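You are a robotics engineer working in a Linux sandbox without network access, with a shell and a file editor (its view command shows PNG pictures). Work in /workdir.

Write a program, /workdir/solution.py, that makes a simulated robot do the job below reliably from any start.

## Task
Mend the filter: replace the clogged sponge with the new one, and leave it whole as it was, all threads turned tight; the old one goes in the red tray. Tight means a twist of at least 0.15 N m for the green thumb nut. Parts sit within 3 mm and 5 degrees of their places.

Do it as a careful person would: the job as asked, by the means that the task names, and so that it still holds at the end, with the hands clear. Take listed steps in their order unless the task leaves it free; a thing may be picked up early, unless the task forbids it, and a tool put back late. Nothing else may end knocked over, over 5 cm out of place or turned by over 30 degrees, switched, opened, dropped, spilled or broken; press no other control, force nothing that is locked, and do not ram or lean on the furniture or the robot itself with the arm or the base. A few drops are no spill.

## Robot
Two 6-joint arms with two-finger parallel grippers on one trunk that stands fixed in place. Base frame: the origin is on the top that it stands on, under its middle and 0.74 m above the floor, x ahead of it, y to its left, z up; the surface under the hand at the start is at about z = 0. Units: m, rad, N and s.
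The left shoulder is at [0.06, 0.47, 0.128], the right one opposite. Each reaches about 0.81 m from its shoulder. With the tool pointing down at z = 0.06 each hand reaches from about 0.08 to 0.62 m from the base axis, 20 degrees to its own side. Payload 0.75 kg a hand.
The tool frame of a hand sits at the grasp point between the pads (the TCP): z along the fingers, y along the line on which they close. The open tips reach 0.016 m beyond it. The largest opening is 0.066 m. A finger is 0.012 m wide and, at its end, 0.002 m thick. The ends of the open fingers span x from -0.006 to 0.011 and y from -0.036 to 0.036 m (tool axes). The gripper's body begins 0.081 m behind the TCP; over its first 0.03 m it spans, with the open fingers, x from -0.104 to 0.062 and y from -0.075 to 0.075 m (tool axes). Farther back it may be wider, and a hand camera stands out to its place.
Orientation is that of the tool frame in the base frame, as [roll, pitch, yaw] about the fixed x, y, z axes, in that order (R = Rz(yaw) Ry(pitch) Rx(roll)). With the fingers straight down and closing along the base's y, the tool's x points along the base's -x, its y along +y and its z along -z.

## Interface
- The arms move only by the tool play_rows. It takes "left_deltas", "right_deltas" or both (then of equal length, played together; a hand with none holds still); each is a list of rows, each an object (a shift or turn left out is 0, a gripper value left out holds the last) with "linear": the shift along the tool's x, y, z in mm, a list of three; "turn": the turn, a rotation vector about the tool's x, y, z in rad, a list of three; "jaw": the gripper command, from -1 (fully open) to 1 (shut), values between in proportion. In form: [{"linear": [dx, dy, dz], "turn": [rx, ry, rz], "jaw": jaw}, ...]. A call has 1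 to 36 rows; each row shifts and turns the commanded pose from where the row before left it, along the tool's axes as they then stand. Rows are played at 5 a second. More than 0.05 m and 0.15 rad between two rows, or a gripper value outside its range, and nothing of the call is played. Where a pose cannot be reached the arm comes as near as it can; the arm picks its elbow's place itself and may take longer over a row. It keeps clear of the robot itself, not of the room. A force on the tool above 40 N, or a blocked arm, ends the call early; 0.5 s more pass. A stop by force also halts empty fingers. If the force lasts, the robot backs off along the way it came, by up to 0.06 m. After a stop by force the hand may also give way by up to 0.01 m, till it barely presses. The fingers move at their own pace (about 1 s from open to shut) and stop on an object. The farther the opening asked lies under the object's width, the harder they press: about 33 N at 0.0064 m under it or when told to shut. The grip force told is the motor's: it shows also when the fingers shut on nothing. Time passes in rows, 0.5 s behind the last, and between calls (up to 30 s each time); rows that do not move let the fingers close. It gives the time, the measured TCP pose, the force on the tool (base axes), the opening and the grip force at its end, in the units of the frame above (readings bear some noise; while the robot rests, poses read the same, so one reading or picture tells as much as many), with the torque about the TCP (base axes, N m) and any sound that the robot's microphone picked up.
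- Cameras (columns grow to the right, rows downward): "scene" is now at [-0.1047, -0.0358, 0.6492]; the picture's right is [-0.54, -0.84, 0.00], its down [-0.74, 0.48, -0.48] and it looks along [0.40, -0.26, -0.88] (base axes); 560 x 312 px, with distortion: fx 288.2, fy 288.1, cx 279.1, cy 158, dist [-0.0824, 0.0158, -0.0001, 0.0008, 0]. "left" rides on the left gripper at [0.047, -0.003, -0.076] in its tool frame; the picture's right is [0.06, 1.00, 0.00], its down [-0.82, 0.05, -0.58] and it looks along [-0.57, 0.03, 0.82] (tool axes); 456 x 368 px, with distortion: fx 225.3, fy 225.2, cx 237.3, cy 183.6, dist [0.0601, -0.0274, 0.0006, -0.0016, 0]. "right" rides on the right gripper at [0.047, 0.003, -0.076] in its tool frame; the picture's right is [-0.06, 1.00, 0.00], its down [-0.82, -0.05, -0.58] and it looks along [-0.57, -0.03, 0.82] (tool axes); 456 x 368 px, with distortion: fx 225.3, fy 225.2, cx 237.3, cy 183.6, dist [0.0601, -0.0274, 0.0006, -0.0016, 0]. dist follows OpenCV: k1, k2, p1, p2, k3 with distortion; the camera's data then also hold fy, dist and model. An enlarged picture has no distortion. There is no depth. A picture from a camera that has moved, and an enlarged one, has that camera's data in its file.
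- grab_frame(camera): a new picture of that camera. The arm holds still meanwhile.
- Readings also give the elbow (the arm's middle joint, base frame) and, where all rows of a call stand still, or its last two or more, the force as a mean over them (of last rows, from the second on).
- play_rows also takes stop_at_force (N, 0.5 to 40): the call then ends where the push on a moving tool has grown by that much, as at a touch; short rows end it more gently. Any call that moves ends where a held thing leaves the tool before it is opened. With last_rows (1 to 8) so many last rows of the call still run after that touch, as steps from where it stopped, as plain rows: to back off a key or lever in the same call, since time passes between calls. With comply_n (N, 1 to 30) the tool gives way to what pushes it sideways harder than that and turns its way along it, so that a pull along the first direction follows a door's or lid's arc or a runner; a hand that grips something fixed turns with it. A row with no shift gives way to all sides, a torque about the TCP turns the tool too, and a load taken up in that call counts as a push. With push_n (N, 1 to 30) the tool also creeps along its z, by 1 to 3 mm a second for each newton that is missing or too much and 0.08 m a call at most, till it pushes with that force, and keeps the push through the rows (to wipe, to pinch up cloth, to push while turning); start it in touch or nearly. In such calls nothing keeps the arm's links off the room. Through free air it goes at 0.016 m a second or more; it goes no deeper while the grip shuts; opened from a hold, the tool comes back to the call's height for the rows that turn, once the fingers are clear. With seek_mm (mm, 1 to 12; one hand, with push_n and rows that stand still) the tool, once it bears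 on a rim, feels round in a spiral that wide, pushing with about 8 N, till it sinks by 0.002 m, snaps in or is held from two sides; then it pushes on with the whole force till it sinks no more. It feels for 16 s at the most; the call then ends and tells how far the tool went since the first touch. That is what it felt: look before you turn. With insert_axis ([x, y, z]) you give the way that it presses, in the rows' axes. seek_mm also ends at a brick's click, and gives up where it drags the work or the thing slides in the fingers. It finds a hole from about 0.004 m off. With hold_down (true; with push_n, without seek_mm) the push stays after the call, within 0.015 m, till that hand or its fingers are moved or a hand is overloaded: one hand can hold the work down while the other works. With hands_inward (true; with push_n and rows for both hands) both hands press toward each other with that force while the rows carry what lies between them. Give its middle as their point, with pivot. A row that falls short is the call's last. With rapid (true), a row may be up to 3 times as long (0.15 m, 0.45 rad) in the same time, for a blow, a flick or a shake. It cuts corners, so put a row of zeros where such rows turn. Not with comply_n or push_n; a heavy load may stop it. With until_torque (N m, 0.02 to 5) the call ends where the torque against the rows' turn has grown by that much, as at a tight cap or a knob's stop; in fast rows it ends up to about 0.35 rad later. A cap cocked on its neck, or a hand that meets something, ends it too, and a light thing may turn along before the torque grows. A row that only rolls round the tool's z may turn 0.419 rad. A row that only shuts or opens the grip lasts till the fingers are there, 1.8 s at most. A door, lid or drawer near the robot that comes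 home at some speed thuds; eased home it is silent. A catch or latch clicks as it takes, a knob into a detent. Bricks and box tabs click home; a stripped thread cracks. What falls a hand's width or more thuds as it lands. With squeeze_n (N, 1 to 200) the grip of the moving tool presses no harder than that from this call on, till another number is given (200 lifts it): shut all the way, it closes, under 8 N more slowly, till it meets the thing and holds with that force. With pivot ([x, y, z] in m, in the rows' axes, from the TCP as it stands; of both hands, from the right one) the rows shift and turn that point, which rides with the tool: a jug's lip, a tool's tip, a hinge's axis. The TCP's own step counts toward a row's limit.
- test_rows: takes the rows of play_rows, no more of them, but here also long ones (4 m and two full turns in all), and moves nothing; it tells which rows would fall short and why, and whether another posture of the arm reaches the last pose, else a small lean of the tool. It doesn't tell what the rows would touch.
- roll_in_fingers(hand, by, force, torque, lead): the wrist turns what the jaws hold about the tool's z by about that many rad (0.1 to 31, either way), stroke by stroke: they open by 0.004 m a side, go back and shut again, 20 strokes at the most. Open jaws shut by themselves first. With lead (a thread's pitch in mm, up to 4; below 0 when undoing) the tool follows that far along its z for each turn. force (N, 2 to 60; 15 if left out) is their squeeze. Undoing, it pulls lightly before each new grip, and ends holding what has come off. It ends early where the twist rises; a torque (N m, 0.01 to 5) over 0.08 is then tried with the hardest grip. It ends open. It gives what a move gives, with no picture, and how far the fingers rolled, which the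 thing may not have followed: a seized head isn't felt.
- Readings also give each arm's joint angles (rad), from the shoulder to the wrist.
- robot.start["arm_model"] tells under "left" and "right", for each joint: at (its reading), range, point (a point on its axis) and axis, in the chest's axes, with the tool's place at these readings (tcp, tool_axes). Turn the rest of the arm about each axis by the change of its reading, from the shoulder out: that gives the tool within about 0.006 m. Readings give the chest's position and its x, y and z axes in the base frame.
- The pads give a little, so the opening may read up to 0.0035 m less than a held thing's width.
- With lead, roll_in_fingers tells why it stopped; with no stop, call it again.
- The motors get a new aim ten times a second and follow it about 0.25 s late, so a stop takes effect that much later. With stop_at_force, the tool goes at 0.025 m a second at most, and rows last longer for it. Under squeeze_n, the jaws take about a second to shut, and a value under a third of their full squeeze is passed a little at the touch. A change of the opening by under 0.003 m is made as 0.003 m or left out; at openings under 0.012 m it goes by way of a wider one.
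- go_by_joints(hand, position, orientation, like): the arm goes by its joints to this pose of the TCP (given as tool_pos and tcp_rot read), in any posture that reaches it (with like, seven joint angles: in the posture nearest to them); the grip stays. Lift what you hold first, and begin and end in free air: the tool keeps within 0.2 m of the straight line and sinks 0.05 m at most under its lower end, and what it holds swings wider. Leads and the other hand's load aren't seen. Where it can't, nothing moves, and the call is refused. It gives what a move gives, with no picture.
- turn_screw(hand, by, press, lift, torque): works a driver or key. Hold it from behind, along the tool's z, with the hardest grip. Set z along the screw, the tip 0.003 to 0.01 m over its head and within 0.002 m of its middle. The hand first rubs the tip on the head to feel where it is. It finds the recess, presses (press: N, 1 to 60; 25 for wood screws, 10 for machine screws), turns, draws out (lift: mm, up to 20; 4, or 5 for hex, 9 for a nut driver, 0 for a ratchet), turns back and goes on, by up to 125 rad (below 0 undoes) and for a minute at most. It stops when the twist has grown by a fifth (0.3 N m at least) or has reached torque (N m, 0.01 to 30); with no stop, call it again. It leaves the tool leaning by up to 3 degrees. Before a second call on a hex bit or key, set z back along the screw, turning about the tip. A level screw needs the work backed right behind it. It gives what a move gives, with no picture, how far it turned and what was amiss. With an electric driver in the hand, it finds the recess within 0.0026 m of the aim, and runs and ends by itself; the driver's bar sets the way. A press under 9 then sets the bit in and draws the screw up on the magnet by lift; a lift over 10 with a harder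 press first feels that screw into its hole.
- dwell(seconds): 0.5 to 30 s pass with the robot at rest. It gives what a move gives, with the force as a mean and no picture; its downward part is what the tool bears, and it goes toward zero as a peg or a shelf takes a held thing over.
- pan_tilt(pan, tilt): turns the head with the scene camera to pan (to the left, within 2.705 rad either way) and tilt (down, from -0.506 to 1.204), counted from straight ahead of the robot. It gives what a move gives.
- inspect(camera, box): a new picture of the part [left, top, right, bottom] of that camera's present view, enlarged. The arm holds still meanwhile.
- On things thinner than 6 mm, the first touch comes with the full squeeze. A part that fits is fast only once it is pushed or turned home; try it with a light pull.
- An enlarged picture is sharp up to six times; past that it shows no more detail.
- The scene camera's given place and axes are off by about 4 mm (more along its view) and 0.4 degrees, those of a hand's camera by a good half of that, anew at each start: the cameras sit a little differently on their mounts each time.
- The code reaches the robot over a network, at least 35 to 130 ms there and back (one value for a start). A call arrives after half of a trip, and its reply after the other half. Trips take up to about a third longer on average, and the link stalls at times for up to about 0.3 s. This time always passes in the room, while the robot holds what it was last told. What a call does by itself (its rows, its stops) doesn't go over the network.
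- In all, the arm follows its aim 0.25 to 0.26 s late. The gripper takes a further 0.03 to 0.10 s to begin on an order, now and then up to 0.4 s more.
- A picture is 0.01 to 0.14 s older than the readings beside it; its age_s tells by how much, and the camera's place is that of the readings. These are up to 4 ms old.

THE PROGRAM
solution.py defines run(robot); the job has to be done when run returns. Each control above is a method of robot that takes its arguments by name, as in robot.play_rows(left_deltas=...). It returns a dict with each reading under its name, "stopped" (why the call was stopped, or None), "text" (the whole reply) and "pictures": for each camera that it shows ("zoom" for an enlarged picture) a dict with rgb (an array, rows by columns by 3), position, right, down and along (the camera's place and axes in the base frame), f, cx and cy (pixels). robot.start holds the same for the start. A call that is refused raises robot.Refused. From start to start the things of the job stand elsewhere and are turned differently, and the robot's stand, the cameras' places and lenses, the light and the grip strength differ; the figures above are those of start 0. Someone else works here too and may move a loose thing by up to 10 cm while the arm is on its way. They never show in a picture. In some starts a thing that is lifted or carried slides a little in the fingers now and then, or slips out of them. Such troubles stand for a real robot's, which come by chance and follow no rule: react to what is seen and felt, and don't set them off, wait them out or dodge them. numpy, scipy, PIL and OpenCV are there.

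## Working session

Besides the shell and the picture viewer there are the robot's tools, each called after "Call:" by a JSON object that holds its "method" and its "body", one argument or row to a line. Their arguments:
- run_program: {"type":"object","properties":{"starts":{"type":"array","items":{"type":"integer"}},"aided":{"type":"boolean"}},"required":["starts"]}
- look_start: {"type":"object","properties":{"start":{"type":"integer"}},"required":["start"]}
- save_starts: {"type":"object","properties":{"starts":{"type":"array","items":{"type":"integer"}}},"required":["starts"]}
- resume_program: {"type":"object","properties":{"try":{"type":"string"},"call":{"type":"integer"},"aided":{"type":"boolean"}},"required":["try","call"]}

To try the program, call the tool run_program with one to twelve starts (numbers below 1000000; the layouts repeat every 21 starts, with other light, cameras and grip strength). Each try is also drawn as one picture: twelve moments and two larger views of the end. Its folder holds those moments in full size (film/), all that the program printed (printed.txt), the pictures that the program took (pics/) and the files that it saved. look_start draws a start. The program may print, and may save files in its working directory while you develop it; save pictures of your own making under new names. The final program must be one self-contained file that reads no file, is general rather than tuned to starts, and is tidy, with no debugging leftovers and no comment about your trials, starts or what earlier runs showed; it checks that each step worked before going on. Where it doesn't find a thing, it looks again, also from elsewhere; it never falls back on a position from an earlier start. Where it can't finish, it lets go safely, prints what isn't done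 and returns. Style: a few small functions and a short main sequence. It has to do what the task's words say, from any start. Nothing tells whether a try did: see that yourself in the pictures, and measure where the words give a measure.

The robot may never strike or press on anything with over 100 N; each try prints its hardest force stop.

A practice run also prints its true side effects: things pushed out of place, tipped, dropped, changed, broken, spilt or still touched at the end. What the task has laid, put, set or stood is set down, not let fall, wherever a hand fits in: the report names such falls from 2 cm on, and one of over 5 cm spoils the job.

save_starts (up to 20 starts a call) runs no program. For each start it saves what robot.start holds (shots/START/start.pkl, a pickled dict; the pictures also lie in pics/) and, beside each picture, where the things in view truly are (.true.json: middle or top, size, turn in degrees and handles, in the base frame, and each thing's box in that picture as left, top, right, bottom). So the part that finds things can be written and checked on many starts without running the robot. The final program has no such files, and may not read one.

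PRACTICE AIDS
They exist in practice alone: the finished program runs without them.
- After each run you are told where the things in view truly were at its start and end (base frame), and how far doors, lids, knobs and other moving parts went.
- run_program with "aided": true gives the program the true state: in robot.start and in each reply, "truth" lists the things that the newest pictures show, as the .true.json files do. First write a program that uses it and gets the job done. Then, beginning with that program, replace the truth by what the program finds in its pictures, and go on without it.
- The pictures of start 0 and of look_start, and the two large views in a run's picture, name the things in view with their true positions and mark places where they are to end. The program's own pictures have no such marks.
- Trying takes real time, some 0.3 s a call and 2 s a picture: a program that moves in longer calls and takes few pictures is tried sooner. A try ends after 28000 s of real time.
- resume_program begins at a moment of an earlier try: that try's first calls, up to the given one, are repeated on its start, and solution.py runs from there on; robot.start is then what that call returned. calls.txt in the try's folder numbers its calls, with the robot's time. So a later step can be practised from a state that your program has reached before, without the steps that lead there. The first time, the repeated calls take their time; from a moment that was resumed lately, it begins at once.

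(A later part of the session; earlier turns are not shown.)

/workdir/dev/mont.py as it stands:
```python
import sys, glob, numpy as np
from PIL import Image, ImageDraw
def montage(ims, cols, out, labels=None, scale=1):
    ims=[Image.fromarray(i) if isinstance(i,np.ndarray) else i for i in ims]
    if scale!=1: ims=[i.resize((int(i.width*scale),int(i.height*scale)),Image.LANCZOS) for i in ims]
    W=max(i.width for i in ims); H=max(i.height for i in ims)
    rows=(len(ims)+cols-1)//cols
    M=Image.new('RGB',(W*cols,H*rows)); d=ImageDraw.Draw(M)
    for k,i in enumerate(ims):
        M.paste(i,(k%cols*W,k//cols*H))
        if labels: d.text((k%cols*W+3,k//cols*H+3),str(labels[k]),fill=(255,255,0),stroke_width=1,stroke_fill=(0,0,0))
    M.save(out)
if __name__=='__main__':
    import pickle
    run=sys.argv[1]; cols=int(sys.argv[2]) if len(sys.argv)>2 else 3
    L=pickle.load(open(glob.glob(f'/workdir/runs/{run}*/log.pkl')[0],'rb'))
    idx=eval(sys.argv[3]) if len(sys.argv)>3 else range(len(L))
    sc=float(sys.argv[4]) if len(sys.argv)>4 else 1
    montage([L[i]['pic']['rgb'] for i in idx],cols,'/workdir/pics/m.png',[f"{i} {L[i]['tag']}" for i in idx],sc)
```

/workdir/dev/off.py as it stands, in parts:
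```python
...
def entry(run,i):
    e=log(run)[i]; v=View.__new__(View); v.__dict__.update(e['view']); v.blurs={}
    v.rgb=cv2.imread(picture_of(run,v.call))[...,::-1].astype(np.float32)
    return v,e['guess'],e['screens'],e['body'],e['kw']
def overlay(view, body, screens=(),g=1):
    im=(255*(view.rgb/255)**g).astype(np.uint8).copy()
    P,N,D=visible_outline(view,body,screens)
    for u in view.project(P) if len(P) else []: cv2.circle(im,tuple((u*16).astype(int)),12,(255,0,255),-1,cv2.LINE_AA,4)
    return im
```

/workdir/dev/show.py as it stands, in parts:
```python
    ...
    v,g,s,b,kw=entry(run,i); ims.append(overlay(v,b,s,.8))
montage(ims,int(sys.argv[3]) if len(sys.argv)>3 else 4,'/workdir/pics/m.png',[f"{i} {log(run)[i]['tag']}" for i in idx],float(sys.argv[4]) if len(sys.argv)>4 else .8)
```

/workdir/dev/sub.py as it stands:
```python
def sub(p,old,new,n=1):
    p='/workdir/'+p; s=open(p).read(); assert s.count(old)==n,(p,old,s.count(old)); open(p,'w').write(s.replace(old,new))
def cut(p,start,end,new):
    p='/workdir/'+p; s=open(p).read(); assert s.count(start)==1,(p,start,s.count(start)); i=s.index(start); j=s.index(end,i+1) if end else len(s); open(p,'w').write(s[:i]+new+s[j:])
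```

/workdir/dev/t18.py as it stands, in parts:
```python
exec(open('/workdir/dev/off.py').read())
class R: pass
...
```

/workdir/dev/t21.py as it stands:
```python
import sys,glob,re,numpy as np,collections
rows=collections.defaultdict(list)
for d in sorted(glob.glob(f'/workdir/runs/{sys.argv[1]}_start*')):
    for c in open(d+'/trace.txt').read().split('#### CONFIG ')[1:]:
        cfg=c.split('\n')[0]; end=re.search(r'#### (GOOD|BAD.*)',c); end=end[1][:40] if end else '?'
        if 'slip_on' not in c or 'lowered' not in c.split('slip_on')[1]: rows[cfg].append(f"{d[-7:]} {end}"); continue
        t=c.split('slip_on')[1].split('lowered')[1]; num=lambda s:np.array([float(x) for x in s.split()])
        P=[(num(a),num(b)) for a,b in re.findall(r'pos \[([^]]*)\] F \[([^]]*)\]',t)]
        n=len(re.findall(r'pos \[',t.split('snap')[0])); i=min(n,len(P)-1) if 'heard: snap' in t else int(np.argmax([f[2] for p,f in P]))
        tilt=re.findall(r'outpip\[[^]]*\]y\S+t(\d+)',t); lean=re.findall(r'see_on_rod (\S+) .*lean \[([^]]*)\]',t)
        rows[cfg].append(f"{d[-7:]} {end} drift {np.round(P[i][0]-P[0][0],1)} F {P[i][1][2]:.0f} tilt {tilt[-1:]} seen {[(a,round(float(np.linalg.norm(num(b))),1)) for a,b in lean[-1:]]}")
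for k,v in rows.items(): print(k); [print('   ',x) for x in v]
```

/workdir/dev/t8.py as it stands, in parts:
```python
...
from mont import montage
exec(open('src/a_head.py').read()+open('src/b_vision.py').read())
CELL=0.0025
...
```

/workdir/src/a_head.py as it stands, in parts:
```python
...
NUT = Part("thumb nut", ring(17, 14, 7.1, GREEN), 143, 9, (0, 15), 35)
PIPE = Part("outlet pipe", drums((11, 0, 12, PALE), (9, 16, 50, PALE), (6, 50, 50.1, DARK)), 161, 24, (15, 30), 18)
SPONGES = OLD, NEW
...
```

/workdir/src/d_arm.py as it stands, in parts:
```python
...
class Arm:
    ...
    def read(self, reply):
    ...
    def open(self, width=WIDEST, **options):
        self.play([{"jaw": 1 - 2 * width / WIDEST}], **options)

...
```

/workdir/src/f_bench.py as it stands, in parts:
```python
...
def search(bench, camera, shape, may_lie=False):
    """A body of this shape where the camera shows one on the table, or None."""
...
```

Call:
{"method": "run_program", "body": {
  "starts": [20,28,40],
  "aided": true
}}

```text
start 20: the program ran to its end; ended at 1121 s after 701 calls; force stops 0; side effects: none; picture: runs/041_start20/film.png
truly, at the start (base frame, m): filter stand middle [0.171, 0.017, 0.086], turned -121.0 degrees; green gravel basket middle [0.171, 0.017, 0.033], turned -121.0 degrees; new sponge middle [0.16, -0.272, 0.018], turned -73.0 degrees; white ring basket middle [0.171, 0.017, 0.094], turned -121.0 degrees; orange carbon basket middle [0.171, 0.017, 0.12], turned -121.0 degrees; filter cover middle [0.171, 0.017, 0.138], turned -121.0 degrees; green thumb nut middle [0.171, 0.017, 0.15], turned -121.0 degrees; outlet pipe middle [0.171, 0.017, 0.186], turned -121.0 degrees; clogged sponge middle [0.171, 0.017,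 0.063], turned -121.0 degrees; tower scrap top [0.03, 0.234, 0.004], turned -83.0 degrees; leaflet middle [0.396, -0.307, 0.133], turned -89.0 degrees; red tray middle [0.03, 0.234, 0.015], turned -83.0 degrees
truly, at the end (base frame, m): filter stand middle [0.154, 0.0, 0.086], turned -153.0 degrees; green gravel basket middle [0.154, 0.0, 0.033], turned -153.0 degrees; new sponge middle [0.16, -0.272, 0.018], turned -73.0 degrees; white ring basket middle [0.154, -0.001, 0.094], turned -112.0 degrees; orange carbon basket middle [0.154, -0.001, 0.12], turned -121.0 degrees; filter cover middle [0.155, -0.001, 0.138], turned -122.0 degrees; green thumb nut middle [0.154, 0.0, 0.15], turned -153.0 degrees; outlet pipe middle [0.154, 0.0, 0.186], turned -83.0 degrees; clogged sponge middle [0.154, 0.0, 0.063], turned -149.0 degrees; tower scrap top [0.03, 0.234, 0.004], turned -83.0 degrees; leaflet middle [0.396, -0.307, 0.133], turned -89.0 degrees; red tray middle [0.03, 0.234, 0.015], turned -83.0 degrees

start 28: the program ran to its end; ended at 1031 s after 645 calls; force stops 0; side effects: none; picture: runs/041_start28/film.png
truly, at the start (base frame, m): filter stand middle [0.132, -0.065, 0.086], turned -106.0 degrees; green gravel basket middle [0.132, -0.065, 0.033], turned -106.0 degrees; new sponge middle [0.038, -0.131, 0.018], turned -116.0 degrees; white ring basket middle [0.132, -0.065, 0.094], turned -106.0 degrees; orange carbon basket middle [0.132, -0.065, 0.12], turned -106.0 degrees; filter cover middle [0.132, -0.065, 0.138], turned -106.0 degrees; green thumb nut middle [0.132, -0.065, 0.15], turned -106.0 degrees; outlet pipe middle [0.132, -0.065, 0.186], turned -106.0 degrees; clogged sponge middle [0.132, -0.065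, 0.063], turned -106.0 degrees; tower scrap top [0.173, 0.167, 0.004], turned -117.0 degrees; leaflet middle [0.367, -0.357, 0.133], turned -104.0 degrees; red tray middle [0.173, 0.167, 0.015], turned -117.0 degrees
truly, at the end (base frame, m): filter stand middle [0.123, -0.067, 0.086], turned -76.0 degrees; green gravel basket middle [0.123, -0.067, 0.033], turned -76.0 degrees; new sponge middle [0.038, -0.131, 0.018], turned -116.0 degrees; white ring basket middle [0.123, -0.066, 0.094], turned -113.0 degrees; orange carbon basket middle [0.122, -0.068, 0.12], turned -82.0 degrees; filter cover middle [0.123, -0.068, 0.138], turned -81.0 degrees; green thumb nut middle [0.123, -0.067, 0.15], turned -76.0 degrees; outlet pipe middle [0.123, -0.067, 0.186], turned 60.0 degrees; clogged sponge middle [0.124, -0.068, 0.063], turned -83.0 degrees; tower scrap top [0.173, 0.167, 0.004], turned -117.0 degrees; red tray middle [0.173, 0.167, 0.015], turned -117.0 degrees; leaflet middle [0.367, -0.357, 0.133], turned -104.0 degrees

start 40: the program ran to its end; ended at 1114 s after 690 calls; force stops 0; side effects: none; picture: runs/041_start40/film.png
truly, at the start (base frame, m): filter stand middle [0.133, -0.083, 0.086], turned -83.0 degrees; green gravel basket middle [0.133, -0.083, 0.033], turned -83.0 degrees; new sponge middle [0.134, -0.329, 0.018], turned -73.0 degrees; white ring basket middle [0.133, -0.083, 0.094], turned -83.0 degrees; orange carbon basket middle [0.133, -0.083, 0.12], turned -83.0 degrees; filter cover middle [0.133, -0.083, 0.138], turned -83.0 degrees; green thumb nut middle [0.133, -0.083, 0.15], turned -83.0 degrees; outlet pipe middle [0.133, -0.083, 0.186], turned -83.0 degrees; clogged sponge middle [0.133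, -0.083, 0.063], turned -83.0 degrees; tower scrap top [0.041, 0.182, 0.004], turned -121.0 degrees; leaflet middle [0.41, -0.421, 0.133], turned -89.0 degrees
truly, at the end (base frame, m): filter stand middle [0.114, -0.091, 0.086], turned -18.0 degrees; green gravel basket middle [0.114, -0.091, 0.033], turned -19.0 degrees; new sponge middle [0.134, -0.329, 0.018], turned -73.0 degrees; white ring basket middle [0.113, -0.091, 0.094], turned -83.0 degrees; orange carbon basket middle [0.114, -0.091, 0.12], turned -48.0 degrees; filter cover middle [0.114, -0.091, 0.138], turned -48.0 degrees; green thumb nut middle [0.114, -0.091, 0.15], turned -17.0 degrees; outlet pipe middle [0.114, -0.091, 0.186], turned 146.0 degrees; clogged sponge middle [0.114, -0.091, 0.063], turned -24.0 degrees; tower scrap top [0.041, 0.182, 0.004], turned -121.0 degrees; red tray middle [0.041, 0.182, 0.015], turned -121.0 degrees
```

```bash
cd /workdir; python3 dev/t21.py 041 | cut -c1-150;  sed -n '/STEP 6/,/STEP 7/p' runs/040_start21/trace.txt | grep -vE "search 0\.[0-5]|settled" | sed -E 's/ +/ /g; s/\[ /[/g' | cut -c1-135 | sed -n '49,75p'
```

```text
24 0 37
    start20 BAD the outlet pipe does not snap on drift [-0.4  1.4 -3.9] F 30 tilt [] seen []
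    start20 GOOD drift [ 0.   0.2 -5.1] F 28 tilt ['0'] seen [('0.91', 0.4)]
    start28 GOOD drift [-0.3  0.2 -1. ] F 20 tilt ['0'] seen [('0.82', 0.4)]
    start28 GOOD drift [-0.4 -0.6 -2. ] F 21 tilt ['0'] seen [('0.90', 0.4)]
    start40 GOOD drift [ 0.3 -0.1 -1.1] F 23 tilt ['0'] seen [('0.84', 0.4)]
    start40 GOOD drift [ 0.3  0.1 -2. ] F 24 tilt ['0'] seen [('0.87', 0.3)]
8 15 37
    start20 GOOD drift [-0.3  3.2 -2.9] F 21 tilt ['0'] seen [('0.92', 0.3)]
    start20 GOOD drift [-0.4  1.  -1.8] F 21 tilt ['0'] seen [('0.92', 0.4)]
    start28 GOOD drift [-0.1 -0.7 -1.3] F 26 tilt ['0'] seen [('0.90', 0.4)]
    start28 GOOD drift [-0.5 -1.8 -3.7] F 26 tilt ['0'] seen [('0.89', 0.4)]
    start40 GOOD drift [ 0.3 -0.9 -0.9] F 22 tilt ['0'] seen [('0.89', 0.3)]
    start40 GOOD drift [-0.3 -1.6 -3.3] F 20 tilt ['0'] seen [('0.93', 0.3)]
24 15 75
    start20 GOOD drift [ 0.1  1.4 -7.1] F 20 tilt ['0'] seen [('0.92', 0.3)]
    start20 GOOD drift [ 0.1  0.7 -4.8] F 24 tilt ['0'] seen [('0.92', 0.4)]
    start28 GOOD drift [-0.2 -0.6 -1.5] F 25 tilt ['0'] seen [('0.91', 0.4)]
    start28 GOOD drift [-0.3 -0.6 -0.7] F 22 tilt ['0'] seen [('0.86', 0.4)]
    start40 GOOD drift [-0.4 -0.3 -2.1] F 18 tilt ['0'] seen [('0.90', 0.4)]
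    start40 GOOD drift [-0.1 -0.9 -2.3] F 20 tilt ['0'] seen [('0.90', 0.3)]
8 0 37
    start20 GOOD drift [-0.2  0.7 -3.9] F 22 tilt ['0'] seen [('0.89', 0.4)]
    start20 GOOD drift [ 0.5  0.6 -3.4] F 25 tilt ['0'] seen [('0.91', 0.4)]
    start28 GOOD drift [ 0.1  0.3 -1.4] F 26 tilt ['0'] seen [('0.91', 0.4)]
    start28 GOOD drift [-0.1 -0.2 -1.3] F 29 tilt ['0'] seen [('0.90', 0.4)]
    start40 GOOD drift [ 0.3 -0.6 -1. ] F 18 tilt ['0'] seen [('0.87', 0.4)]
    start40 GOOD drift [ 0.3  0.1 -0.9] F 18 tilt ['0'] seen [('0.85', 0.4)]
24 15 37
    start20 GOOD drift [ 0.3  2.1 -3.8] F 30 tilt ['0'] seen [('0.93', 0.4)]
    start20 GOOD drift [ 0.1  1.3 -2.1] F 23 tilt ['0'] seen [('0.90', 0.3)]
    start28 GOOD drift [-0.3 -1.1 -3.4] F 25 tilt ['0'] seen [('0.92', 0.4)]
    start28 GOOD drift [-0.4 -1.1 -3. ] F 25 tilt ['0'] seen [('0.90', 0.4)]
    start40 GOOD drift [-0.3 -1.2 -1.4] F 16 tilt ['0'] seen [('0.87', 0.3)]
    start40 GOOD drift [ 0.  -1.4 -2.7] F 24 tilt ['0'] seen [('0.92', 0.3)]
 360 fit#159 see_filter 0.48 moved [-8.5 -4.2 -1. ] lean [0.6 -0.7] foot [118.6 -285.3 -1. ]
 360 fit#160 see_filter 0.72 moved [-2. -0.8 0.5] lean [1.4 -0.3] foot [115.1 -286.7 -0.4]
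 360 fit#161 see_on_rod 0.20 moved [0.6 1. -0.3] lean [1.6 0.6] foot [116.8 -286.5 48.2]
 360 !!TROUBLE see_seat the new sponge is not seen straight on the rod
 360 regroup new sponge t=621/750
 368 fit#162 search 0.61 moved [2.1 -5.5 -5.4] lean [-0.2 -0.1] foot [125. -280.4 -5.4]
 368 fit#163 search 0.60 moved [2.2 -5.6 -5.6] lean [-0.2 -0.1] foot [125.1 -280.5 -5.6]
 368 find_part new sponge t=638/763
 371 fit#164 search 0.89 moved [2.8 -1.5 -4.9] lean [-0.5 -0. ] foot [215.5 -246.5 -4.9]
 371 fit#165 search 0.89 moved [2.8 -1.5 -5. ] lean [-0.5 0. ] foot [215.6 -246.6 -5. ]
 372 fit#166 see_on_rod 0.17 moved [-0. -1.6 0.4] lean [-0.7 -0.1] foot [124.9 -282. 70.4]
 372 take new sponge t=642/766
 375 fit#167 best_fit 1.00 moved [-2.8 -9.7 -1.5] lean [-0.1 -0.2] foot [212.5 -256.1 -1.5]
 377 fit#168 best_fit 0.89 moved [-0.5 -0.6 -1. ] lean [-0.2 -0.6] foot [212.1 -256.5 -1. ]
 380 >> [219.1 -253. 39.2] [1.3, 0.0, 0.3] 0.0484 0.9 1 ['row 1: the held thing left the tool']
 381 pinch 0.05 0.8 pos [214.4 -260.7 33.2] F [0.6 -0.8 -0.4] tz 0.05
 381 lift right new sponge t=662/777
 383 fit#169 best_fit 0.80 moved [-1.2 2.2 -0.4] lean [-0.5 -1.4] foot [210.4 -254.1 64.8]
 383 load [18.2 -0.3 30.1] [-39.6 0.4] 0.05 0.6
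 383 slip_on right [124.6 -280.5 46. ] 3.49 t=666/780
 385 fit#170 best_fit 0.80 moved [-0.9 0.7 -0.1] lean [-0.3 -0.5] foot [122.5 -281.7 207.3]
 385 load [17.9 -1.3 30.6] [-39.6 0.5] 0.05 0.1
 385 fit#171 see_filter 0.75 moved [-3.4 -3.6 1.7] lean [0.3 -0.5] foot [120.6 -283.3 1.7]
 385 fit#172 see_filter 0.74 moved [0.3 0.2 0.5] lean [0.4 -0.5] foot [120.7 -283. 2.1]
 387 fit#173 best_fit 0.81 moved [0.1 0. -0.3] lean [0.2 -0.5] foot [122.9 -284.9 191.3]
 387 load [18.2 -1.2 30.8] [-39.5 0.4] 0.05 1.0
 387 fit#174 see_filter 0.81 moved [0.7 -0.5 0.5] lean [0.1 -0.3] foot [122. -283.8 0.5]
```

```bash
cd /workdir; python3 - <<'EOF'
exec(open('/workdir/dev/sub.py').read())
sub('src/a_head.py','161, 24, (15, 30), 18)','161, 8, (0, 15, 30), 22)')
exec(open('/workdir/dev/off.py').read())
ims=[]
for i in (133,134,152,156,158,173):
    v,g,s,b,kw=entry('040_21',i); im=overlay(v,b,s,.8); ims.append(im)
montage(ims,3,'/workdir/pics/m.png',[str(i) for i in (133,134,152,156,158,173)],1.0)
EOF
for d in runs/040_start* runs/034_start* runs/031_start*; do echo -n "${d:5} "; sed -n '/STEP 6/,/STEP 7/p' $d/trace.txt | grep -E " pinch| load " | sed -E 's/.*pinch ([0-9.]+) ([-0-9.]+).*/P \1 \2/; s/.*load \[ *([^]]*)\] \[[^]]*\] (.*)/\2/' | tr '\n' '|' | sed 's/0\.0\([45]\)/\1/g' | cut -c1-100; echo; done | grep .
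```

```text
040_start20 P 51 0.9|51 1.3|51 0.9|507 0.8|
040_start21 P 512 0.1|512 0.1|512 0.1|P 51 1.0|51 1.2|509 0.6|509 0.7|P 5 0.8|5 0.6|5 0.1|5 1.0|
040_start24 P 507 0.8|507 0.8|507 1.1|507 0.6|
040_start26 P 504 0.7|504 0.8|504 0.5|504 0.4|
040_start28 P 508 0.3|508 0.4|508 0.4|508 0.5|
040_start32 P 507 0.7|507 1.1|507 1.4|507 1.0|
040_start36 P 499 0.6|499 1.0|499 1.2|499 0.8|
040_start40 P 499 1.2|499 1.3|499 1.4|499 1.5|
034_start12 P 507 1.1|507 1.1|507 1.0|507 0.4|
034_start13 P 504 0.9|504 0.6|504 1.0|504 0.7|
034_start15 P 509 1.4|509 1.3|509 1.6|509 1.0|
034_start16 P 504 1.1|504 1.3|504 0.8|504 0.7|
034_start17 P 503 0.3|503 1.0|503 0.3|503 0.5|
034_start18 P 508 1.3|508 0.8|508 0.9|508 1.0|513 0.0|P 502 0.9|502 1.2|502 0.6|502 0.5|P 508 0.5|508 0.9|508 0.
034_start19 P 509 0.6|509 1.1|509 1.0|509 1.2|
034_start4 P 513 0.4|513 1.0|513 0.7|513 0.9|
031_start1 P 507 0.9|507 0.5|507 0.2|507 0.8|
031_start14 P 508 0.4|508 0.9|508 0.1|P 5 0.8|498 1.0|498 1.1|498 0.8|
031_start2 P 511 0.9|511 0.4|51 0.8|51 0.9|504 0.1|P 501 1.1|498 0.0|498 0.2|P 513 0.6|513 0.6|513 0.8|513 0.1|
031_start4 P 509 0.3|509 1.3|513 1.7|509 1.8|
031_start5 P 505 0.5|505 0.3|505 0.8|505 0.9|
031_start6 P 5 0.5|5 0.5|5 1.2|5 0.7|
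031_start8 P 506 1.0|506 0.7|506 0.7|506 1.0|
031_start9 P 5 1.1|51 0.2|51 0.1|51 0.2|
```

View /workdir/pics/m.png

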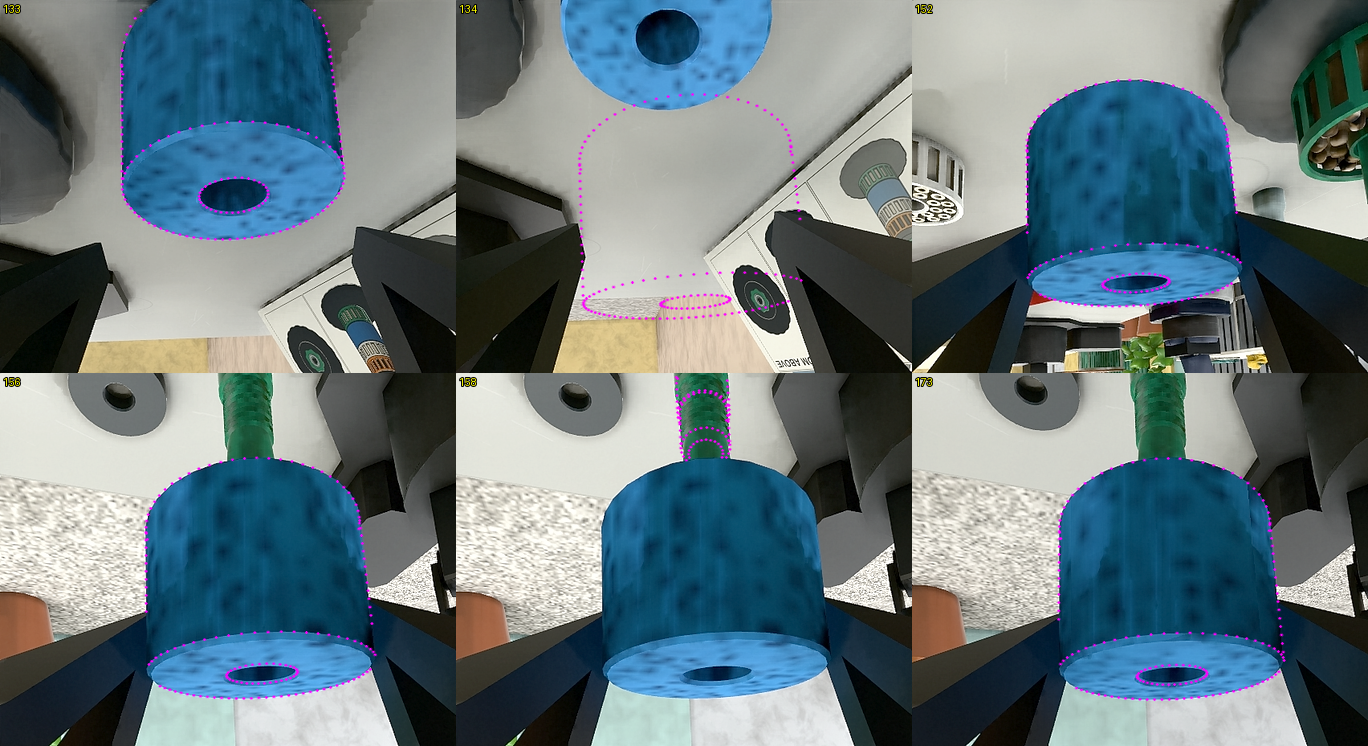

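```bash
cd /workdir; cat > dev/t22.py <<'EOF'
import sys,glob,re,numpy as np,collections
num=lambda s:np.array([float(x) for x in s.replace(',',' ').split()])
out=collections.defaultdict(list)
for run in sys.argv[1:]:
  for d in sorted(glob.glob(f'/workdir/runs/{run}_start*')):
    for c in open(d+'/trace.txt').read().split('==== STEP ')[1:]:
      name=c.split('\n')[0]
      for s in c.split('slip_on ')[1:]:
        head=float(re.search(r'\] (\S+) t=',s)[1]); s=s.split('lowered')[0]; u=np.array([np.cos(head),np.sin(head)]); R=np.array([u,[-u[1],u[0]]]); errs=[]
        for m in re.finditer(r'best_fit \S+ moved \[[^]]*\] lean \[([^]]*)\] foot \[([^]]*)\]\n.* load .*\n.*TRUTH filsta\[([^]]*)\]\S+ \w+\[([^]]*)\].*\n.*\n.*see_filter \S+ moved \[[^]]*\] lean \[([^]]*)\] foot \[([^]]*)\]',s):
            ll,lf,ts,tp,sl,sf=map(num,m.groups()); half=tp[2]-lf[2]
            load=lf[:2]+np.radians(ll)*min(25,max(5,half)); stand=sf[:2]+np.radians(sl)*170
            errs.append(np.r_[R@((load-stand)-(tp-ts)[:2])])
        if len(errs)==2: out[name].append((d.split('/')[-1],np.r_[errs[0],errs[1]]))
for k,v in out.items():
    E=np.array([e for _,e in v]); print(k,len(v),'mean',E.mean(0).round(1),'sd',E.std(0).round(1),'max',np.abs(E).max(0).round(1))
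    if 'sponge' in k: print(' '.join(f"{n[2:3]}_{n[9:]}:{e[0]:.1f},{e[2]:.1f}" for n,e in v))
EOF
python3 dev/t22.py 031 034 039
```

```text
Traceback (most recent call last):
  File "/workdir/dev/t22.py", line 9, in <module>
    head=float(re.search(r'\] (\S+) t=',s)[1]); s=s.split('lowered')[0]; u=np.array([np.cos(head),np.sin(head)]); R=np.array([u,[-u[1],u[0]]]); errs=[]
               ~~~~~~~~~~~~~~~~~~~~~~~~~~~^^^
TypeError: 'NoneType' object is not subscriptable
```

```bash
cd /workdir; ls; ls src dev runs | head -150; wc -l src/*.py; cat dev/mk.sh
```

```text
__pycache__
dev
pics
runs
shots
solution.py
src
start0
dev:
c_arm_old.py
e0.py
e1.py
e2.py
e3.py
e4.py
fake.py
hook.py
lib0.py
mk.sh
mont.py
off.py
old
push.sh
scores.py
show.py
sub.py
sum.py
t1.py
t10.py
t11.py
t12.py
t13.py
t14.py
t15.py
t16.py
t17.py
t18.py
t19.py
t2.py
t20.py
t21.py
t22.py
t3.py
t4.py
t5.py
t6.py
t7.py
t8.py
t9.py
tr.sh
vis0.py
x0.py
x1.py
x2.py
x3.py
x4.py
x5.py
x6.py
x7.py
x8.py
x9.py

runs:
002_start1
003_start1
004_start1
005_start1
006_start1
007_start1
008_start1
009_start1
009_start13
010_start1
011_start1
011_start17
011_start9
012_start1
013_start1
014_start1
015_start1
016_start1
017_start1
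018_start1
019_start1
020_start11
020_start7
021_start11
022_start11
023_start11
024_start11
025_start11
026_start0
026_start1
026_start14
026_start3
026_start7
026_start9
027_start1
027_start14
027_start3
027_start7
027_start9
028_start9
029_start9
030_start1
030_start14
030_start7
030_start9
031_start1
031_start14
031_start2
031_start4
031_start5
031_start6
031_start8
031_start9
032_start2
033_start2
034_start12
034_start13
034_start15
034_start16
034_start17
034_start18
034_start19
034_start4
035_start15
035_start19
036_start31
037_start0
037_start11
037_start3
037_start7
038_start3
038_start7
039_start0
039_start11
039_start3
040_start20
040_start21
040_start24
040_start26
040_start28
040_start32
040_start36
040_start40
041_start20
041_start28
041_start40

src:
a_head.py
b_vision.py
c_scene.py
d_arm.py
e_plan.py
f_bench.py
g_skills.py
   94 src/a_head.py
  293 src/b_vision.py
  111 src/c_scene.py
  202 src/d_arm.py
   83 src/e_plan.py
  223 src/f_bench.py
  307 src/g_skills.py
  158 src/h_main.py
 1471 total
#!/bin/bash
# mk.sh [extra files]: development build; mk.sh final: the program alone
cd /workdir
if [ "$1" = final ]; then cat src/[a-y]_*.py > solution.py; else cat src/[a-y]_*.py dev/hook.py "$@" > solution.py; fi
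python3 -m py_compile solution.py && wc -l solution.py
```

```bash
cd /workdir; cat src/a_head.py src/b_vision.py
```

```text
"""Replace the clogged sponge of the filter and put the filter together again."""
import itertools
import re

import cv2
import numpy as np
from scipy.spatial.distance import cdist
from scipy.spatial.transform import Rotation

MM = 0.001
UP = np.array([0.0, 0.0, 1.0])


class Trouble(Exception):
    """A step that could not be finished."""


def needed(thing, complaint):
    if thing is None:
        raise Trouble(complaint)
    return thing


def unit(v):
    return v / np.maximum(np.linalg.norm(v, axis=-1, keepdims=True), 1e-12)


def turn(vector):
    return cv2.Rodrigues(np.asarray(vector, float))[0]


def turn_of(matrix):
    return Rotation.from_matrix(matrix).as_rotvec()


def swing(a, b):
    """The smallest rotation that takes direction a to direction b."""
    axis = np.cross(a, b)
    if np.linalg.norm(axis) < 1e-9:
        axis = 1e-9 * unit(np.cross(a, [0.3, 1, 0.1]))
    return turn(unit(axis) * np.arctan2(np.linalg.norm(axis), a @ b))


def angle(a, b):
    return np.degrees(np.arccos(np.clip(a @ b, -1, 1)))


# ---------------------------------------------------------------- shapes

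def tint(*rgb):
    """A colour as a direction in log RGB, where a camera's cast and exposure cancel across an edge."""
    return unit(np.log(rgb) - np.log(rgb).mean())


PALE, DARK = np.zeros(3), -unit(np.ones(3))
GREEN, ORANGE, BROWN, BLUE = tint(30, 130, 85), tint(220, 120, 20), tint(110, 75, 35), tint(40, 130, 220)


def drums(*rows):
    """Coaxial cylinders given as (radius, bottom, top, tint) in mm."""
    return [(radius * MM, low * MM, high * MM, colour) for radius, low, high, colour in rows]


def basket(colour):
    return drums((28, 0, 26, colour), (25, 26, 26.05, DARK), (11, 26, 26.1, colour), (9, 26, 26.15, DARK))


def ring(radius, height, hole, colour):
    return drums((radius, 0, height, colour), (hole, height, height + 0.1, DARK))


class Part:
    """A part of the filter: how high it sits, how high and with what leans of the hand it is pinched, and how wide it is there (mm, degrees)."""

    def __init__(self, name, shape, seat, pinch, leans, width):
        self.name, self.shape, self.leans = name, shape, leans
        self.seat, self.pinch, self.width = seat * MM, pinch * MM, width * MM
        self.height = max(high for _, _, high, _ in shape)

    def raised(self, by):
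        return [(radius, low + by, high + by, colour) for radius, low, high, colour in self.shape]


OLD = Part("clogged sponge", ring(28, 35, 9, BROWN), 46, 13, (45, 55, 15), 56)
NEW = Part("new sponge", ring(28, 35, 9, BLUE), 46, 25, (45, 55, 15), 56)
WHITE = Part("white basket", basket(PALE), 81, 15, (15, 30, 45), 56)
CARBON = Part("orange basket", basket(ORANGE), 107, 15, (15, 30, 45), 56)
COVER = Part("cover", ring(29, 10, 9, DARK), 133, 8, (15, 30), 58)
NUT = Part("thumb nut", ring(17, 14, 7.1, GREEN), 143, 9, (0, 15), 35)
PIPE = Part("outlet pipe", drums((11, 0, 12, PALE), (9, 16, 50, PALE), (6, 50, 50.1, DARK)), 161, 8, (0, 15, 30), 22)
SPONGES = OLD, NEW
STAND = drums((54, 0, 7, DARK), (28, 20, 46, GREEN), (7.9, 46, 143, GREEN), (6.8, 143, 160, GREEN), (6.3, 160, 170.5, GREEN), (4.4, 172, 172.1, DARK))
GRAVEL_TOP, THREAD_TOP, ROD_TOP = 46 * MM, 153 * MM, 172 * MM


# ---------------------------------------------------------------- seeing

class View:
    """A picture with its camera, whose given place is corrected by a rotation and a shift."""

    def __init__(self, picture, rotation=np.eye(3), shift=0.0):
        self.rgb = picture["rgb"].astype(np.float32)
        self.size = np.array(self.rgb.shape[1::-1])
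        self.eye = rotation @ picture["position"] + shift
        self.axes = np.array([picture["right"], picture["down"], picture["along"]]) @ rotation.T
        self.f = picture["f"]
        self.lens = np.array([[self.f, 0, picture["cx"]], [0, picture.get("fy", self.f), picture["cy"]], [0, 0, 1]])
        self.dist = np.array(picture.get("dist", np.zeros(5)), float)
        self.blurs = {}

    def blurred(self, width):
        width = round(width, 1)
        if width not in self.blurs:
            self.blurs[width] = cv2.GaussianBlur(self.rgb, (0, 0), width)
        return self.blurs[width]

    def project(self, points):
        local = (np.atleast_2d(points) - self.eye) @ self.axes.T
        x, y = (local[:, :2] / np.maximum(local[:, 2:], MM)).T
        k1, k2, p1, p2, k3 = self.dist
        r2 = np.minimum(x * x + y * y, 2.5)
        gain = 1 + k1 * r2 + k2 * r2 ** 2 + k3 * r2 ** 3
        bent = [x * gain + 2 * p1 * x * y + p2 * (r2 + 2 * x * x), y * gain + p1 * (r2 + 2 * y * y) + 2 * p2 * x * y]
        return np.column_stack(bent + [np.ones(len(x))]) @ self.lens[:2].T

    def rays(self, pixels):
        flat = cv2.undistortPoints(np.array(pixels, float).reshape(-1, 1, 2), self.lens, self.dist)[:, 0]
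        return unit(np.column_stack([flat, np.ones(len(flat))]) @ self.axes)

    def on_level(self, pixels, height):
        rays = self.rays(pixels)
        return self.eye + rays * (height - self.eye[2]) / np.minimum(rays[:, 2:], -0.01)

    def across(self, points, tangents):
        """Pixels of points on an edge, and the edge's normals in the picture."""
        pixels = self.project(points)
        along = unit(self.project(points + 1e-4 * tangents) - pixels)
        return pixels, along[:, ::-1] * [1, -1]

    def shows(self, points):
        pixels = self.project(points)
        ahead = (points - self.eye) @ self.axes[2] > 0.01
        return ahead & (pixels > 3).all(1) & (pixels < self.size - 4).all(1)


class Body:
    """A round thing: its drums, the middle of its bottom, its axis, how a grip has squashed it, and the phase of its lobes if it has any."""

    def __init__(self, shape, foot, axis=UP, squash=np.eye(3), lobes=None, score=0.0):
        self.shape, self.foot, self.axis = shape, np.array(foot, float), np.array(axis, float)
        self.squash, self.lobes, self.score = squash, lobes, score

    def at(self, height):
        return self.foot + height * self.axis

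    def middle(self):
        return self.at(np.mean([(low + high) / 2 for _, low, high, _ in self.shape]))

    def lies(self):
        return self.axis[2] < 0.5

    def frame(self):
        return self.squash @ swing(UP, self.axis)

    def moved(self, shift, rotation=np.eye(3), about=None):
        about = self.middle() if about is None else about
        foot = about + shift + rotation @ (self.foot - about)
        return Body(self.shape, foot, rotation @ self.axis, rotation @ self.squash @ rotation.T, self.lobes)

    def skin(self, margin=0.0):
        """Points all over the body's flanks."""
        rings = np.array([(radius + margin, z) for radius, low, high, _ in self.shape
                          for z in np.linspace(high + margin, low - margin, int(1.9 + (high - low) * 60))])
        a = np.linspace(0, 2 * np.pi, 16, endpoint=False)
        points = np.stack(np.broadcast_arrays(rings[:, :1] * np.cos(a), rings[:, :1] * np.sin(a), rings[:, 1:]), -1)
        return points.reshape(-1, 3) @ self.frame().T + self.foot

    def hit(self, eye, rays):
        """Distance to the body along each ray, and the tint met there."""
        inward = np.linalg.inv(self.frame())
        start, rays = inward @ (eye - self.foot), rays @ inward.T
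        nearest, tints = np.full(len(rays), np.inf), np.zeros((len(rays), 3))
        a, b = (rays[:, :2] ** 2).sum(1) + 1e-12, rays[:, :2] @ start[:2]
        for radius, low, high, colour in self.shape:
            square = b * b - a * (start[:2] @ start[:2] - radius ** 2)
            root = np.sqrt(np.maximum(square, 0))
            caps = np.array([low - start[2], high - start[2]])[:, None] / (rays[:, 2] + 1e-12)
            enter, leave = np.maximum((-b - root) / a, caps.min(0)), np.minimum((-b + root) / a, caps.max(0))
            met = (square > 0) & (enter <= leave) & (enter > 0) & (enter < nearest)
            nearest[met], tints[met] = enter[met], colour
        return nearest, tints

    def hides(self, eye, points):
        return self.hit(eye, unit(points - eye))[0] < np.linalg.norm(points - eye, axis=1)

    def rim(self, a):
        """Points at these angles on a rim of radius 1, and the tangents there."""
        around, along = np.column_stack([np.cos(a), np.sin(a), 0 * a]), np.column_stack([-np.sin(a), np.cos(a), 0 * a])
        wave = 0j if self.lobes is None else 0.06 * np.exp(1j * (8 * a[:, None] - self.lobes))
        return around * (1 + wave.real), along - 8 * wave.imag * around

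    def outline(self, view):
        """Points on the rims and flanks that the body does not hide itself, their normals and colour steps."""
        frame = self.frame()
        eye = np.linalg.solve(frame, view.eye - self.foot)
        points, tangents = [], []
        for radius, low, high, _ in self.shape:
            around, along = self.rim(np.linspace(0, 2 * np.pi, int(16 + radius * 2000), endpoint=False))
            for z in [low, high] if high - low > MM else [high]:
                points.append(radius * around + z * UP)
                tangents.append(along)
            z = np.arange(low + MM, high - 0.9 * MM, 2 * MM)
            spread = np.arccos(min(1, radius / (np.hypot(*eye[:2]) + 1e-9)))
            for flank in self.rim(np.arctan2(eye[1], eye[0]) + np.array([-spread, spread]))[0]:
                points.append(radius * flank + z[:, None] * UP)
                tangents.append(np.tile(UP, (len(z), 1)))
        points = np.vstack(points) @ frame.T + self.foot
        pixels, normals = view.across(points, np.vstack(tangents) @ frame.T)
        distance = np.linalg.norm(points - view.eye, axis=1)
        aside = normals * (0.7 * MM * view.f / distance)[:, None]
        (far_a, tint_a), (far_b, tint_b) = [self.hit(view.eye, view.rays(pixels + k * aside)) for k in (1, -1)]
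        seen = np.maximum(far_a, far_b) > distance - 3 * MM
        return points[seen], normals[seen], unit(tint_a - tint_b)[seen]


class Fingers:
    """The two fingers of a hand, to calibrate its camera and to know what they hide."""
    EDGES = [((-1.6, 0, 14), (-11.8, 0, -45), 30), ((5, 0, 15.7), (0, 0, 15.7), 12), ((10.5, 41.8, -25), (7.2, 10.4, 12), 25)]

    def __init__(self, foot, axes, opening):
        self.foot, self.axes, self.opening, self.axis, self.shape = foot, axes, opening, axes[:, 2], None

    def middle(self):
        return self.foot

    def moved(self, shift, rotation=np.eye(3)):
        return Fingers(self.foot + shift, rotation @ self.axes, self.opening)

    def hides(self, eye, points):
        line = eye + (points - eye)[:, None] * np.linspace(0.02, 0.99, 90)[:, None]
        x, y, z = np.moveaxis((line - self.foot) @ self.axes, -1, 0)
        back, out = 0.017 - z, np.abs(y) - self.opening / 2
        return ((back > 0) & (out > -MM) & (out < 0.009 + 0.85 * back) & (np.abs(x - 0.002) < 0.005 + 0.17 * back)).any(1)

    def outline(self, view):
        points = np.vstack([np.linspace(a, b, n) for a, b, n in self.EDGES]) * MM + [0, self.opening / 2, 0]
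        tangents = np.vstack([np.tile(np.subtract(b, a), (n, 1)) for a, b, n in self.EDGES])
        points = np.vstack([points, points * [1, -1, 1]]) @ self.axes.T + self.foot
        tangents = unit(np.vstack([tangents, tangents * [-1, 1, -1]])) @ self.axes.T
        return points, view.across(points, tangents)[1], np.tile(DARK, (len(points), 1))


def visible_outline(view, body, screens):
    points, normals, steps = body.outline(view)
    seen = view.shows(points)
    for screen in screens:
        seen &= ~screen.hides(view.eye, points)
    return points[seen], normals[seen], steps[seen]


def pick(image, pixels):
    pixels = pixels.astype(np.float32)
    return cv2.remap(image, pixels[..., 0], pixels[..., 1], cv2.INTER_LINEAR, borderMode=cv2.BORDER_REPLICATE)


def edge_match(one_side, other_side, steps):
    """From 0 to 1, how much the colours across an edge differ in the expected way."""
    change = np.log((one_side + 12) / (other_side + 12))
    expected = np.maximum((change * steps[:, None]).sum(-1), 0)
    size = np.where(steps.any(1)[:, None], expected, 0.6 * np.linalg.norm(change, axis=-1))
    return size / (size + 0.15)


def pixels_per_mm(view, body):
    return view.f * MM / max(0.03, (body.middle() - view.eye) @ view.axes[2])


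def agreement(view, body, screens, shifts, blur=0.7):
    """For each small shift of the body, how well its outline then meets the picture's edges."""
    points, normals, steps = [x[::2] for x in visible_outline(view, body, screens)]
    if len(points) < 8:
        return np.zeros(len(shifts))
    scale, pixels = pixels_per_mm(view, body), view.project(points)
    image = view.blurred(max(0.6, blur * scale))
    slopes = np.stack([view.project(points + MM * way) - pixels for way in np.eye(3)], 1) / MM
    pixels, aside = pixels[:, None] + shifts @ slopes, normals[:, None] * max(1.2, 1.7 * blur * scale)
    return edge_match(pick(image, pixels + aside), pick(image, pixels - aside), steps).mean(0)


def best_of(view, bodies, screens, blur):
    return max(bodies, key=lambda body: agreement(view, body, screens, np.zeros((1, 3)), blur)[0])


def square(reach, step):
    side = np.arange(-reach, reach + 1e-6, step)
    return np.stack(np.meshgrid(side, side), -1).reshape(-1, 2)


def sweep(view, body, screens, reach, height):
    """The body at the place within reach where its outline meets the picture's edges best."""
    sight = unit(body.middle() - view.eye)
    across = square(reach, max(MM, reach / 20)) @ swing(UP, sight)[:, :2].T
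    shifts = np.vstack([across + depth * sight for depth in np.linspace(-1, 1, 5) * reach])
    unlikely = (shifts ** 2 / np.array([reach, reach, max(height, reach / 3)]) ** 2).sum(1)
    return body.moved(shifts[np.argmax(agreement(view, body, screens, shifts) * (1 - 0.1 * unlikely) - 1e-6 * unlikely)])


def nearest_edges(view, pixels, normals, steps, window, scale):
    """Offset in mm to the best edge along each normal, and how good that edge is."""
    image = view.blurred(max(0.6, 0.15 * window * scale))
    offsets = np.linspace(-1, 1, 31) * max(2, window * scale)
    line = pixels[:, None] + offsets[:, None] * normals[:, None]
    aside = normals[:, None] * max(0.7, 0.25 * window * scale)
    a, b = pick(image, line + aside), pick(image, line - aside)
    contrast = np.linalg.norm(a - b, axis=-1)
    before, here, after = contrast[:, :-2], contrast[:, 1:-1], contrast[:, 2:]
    worth = (edge_match(a, b, steps) * (1 - 0.4 * (offsets / offsets[-1]) ** 2))[:, 1:-1] * (here >= before) * (here > after)
    peaks = offsets[1:-1] + (offsets[1] - offsets[0]) * 0.5 * (before - after) / np.minimum(before - 2 * here + after, -1e-6)
    chosen = np.arange(len(pixels)), worth.argmax(1)
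    return np.clip(peaks[chosen], offsets[0], offsets[-1]) / scale, worth[chosen]


def fit(view, guess, screens=(), reach=0.008, height=None, lean=3.0):
    """The body moved onto the picture's edges; its score is the share of its outline that was found.

    The guess may be off by `reach`, in height by `height` and in lean by `lean` degrees.
    """
    height = height or reach
    body = sweep(view, guess, screens, reach, height)
    prior = np.diag(1 / np.r_[reach, reach, height, np.radians([lean, lean])] ** 2)
    for window in (3, 2.5, 2, 1.5, 1.2, 1, 1):
        if guess.shape is NUT.shape and 2 <= window < 3:
            body = best_of(view, [Body(body.shape, body.foot, body.axis, lobes=phase) for phase in np.arange(20) * np.pi / 10], screens, 0.4)
        points, normals, steps = visible_outline(view, body, screens)
        if len(points) < 15:
            body.score = 0.0
            return body
        scale, pixels, sides = pixels_per_mm(view, body), view.project(points), swing(UP, body.axis)[:, :2]
        offsets, worth = nearest_edges(view, pixels, normals, steps, window, scale)
        motions = list(np.eye(3)) + [np.cross(side, points - body.middle()) for side in sides.T]
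        slopes = np.column_stack([((view.project(points + 1e-5 * m) - pixels) * normals).sum(1) for m in motions]) / (1e-5 * scale)
        back = np.r_[guess.middle() - body.middle(), np.cross(body.axis, guess.axis) @ sides]
        change = np.zeros(5)
        for _ in range(5):
            weights = 4 * worth / (1 + ((offsets - slopes @ change) / (0.25 * window)) ** 2)
            change = np.linalg.solve(slopes.T @ (slopes * weights[:, None]) + prior, slopes.T @ (weights * offsets) + prior @ back)
        body = body.moved(change[:3], turn(sides @ change[3:]))
    body.score = np.mean((np.abs(offsets - slopes @ change) < max(0.5, 0.7 / scale)) & (worth > 0.2))
    return body


def best(sights):
    """The sight with the highest score, or None if there is none."""
    return max(filter(None, sights), key=lambda body: body.score, default=None)


def best_fit(view, guesses, screens, **options):
    """The best of the fits from several guesses; a very good one ends the search."""
    fits = []
    for guess in guesses:
        fits.append(fit(view, guess, screens, **options))
        if fits[-1].score > 0.65:
            break
    return best(fits)


def untinted(shape):
    """The shape for a background of unknown colour."""
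    return [(radius, low, high, PALE) for radius, low, high, _ in shape]


def tilted(body, degrees):
    """The body as it is, then tilted to all sides."""
    return [body.moved(0, turn([*np.radians(tilt), 0])) for tilt in sorted(square(degrees, degrees), key=np.linalg.norm)]


def toppled(body):
    """The standing body laid on its side where it stands, in all directions."""
    drop = (body.shape[0][0] - body.middle()[2]) * UP
    return [body.moved(drop, turn([0, 0, heading]) @ turn([0, np.pi / 2, 0])) for heading in np.radians(np.arange(0, 360, 20))]


def frame_around(view, points):
    """The box of the picture that holds the points."""
    pixels = view.project(points)
    low = np.clip(pixels.min(0), 0, view.size - 50)
    return [*low.tolist(), *np.clip(pixels.max(0), low + 50, view.size).tolist()]
```

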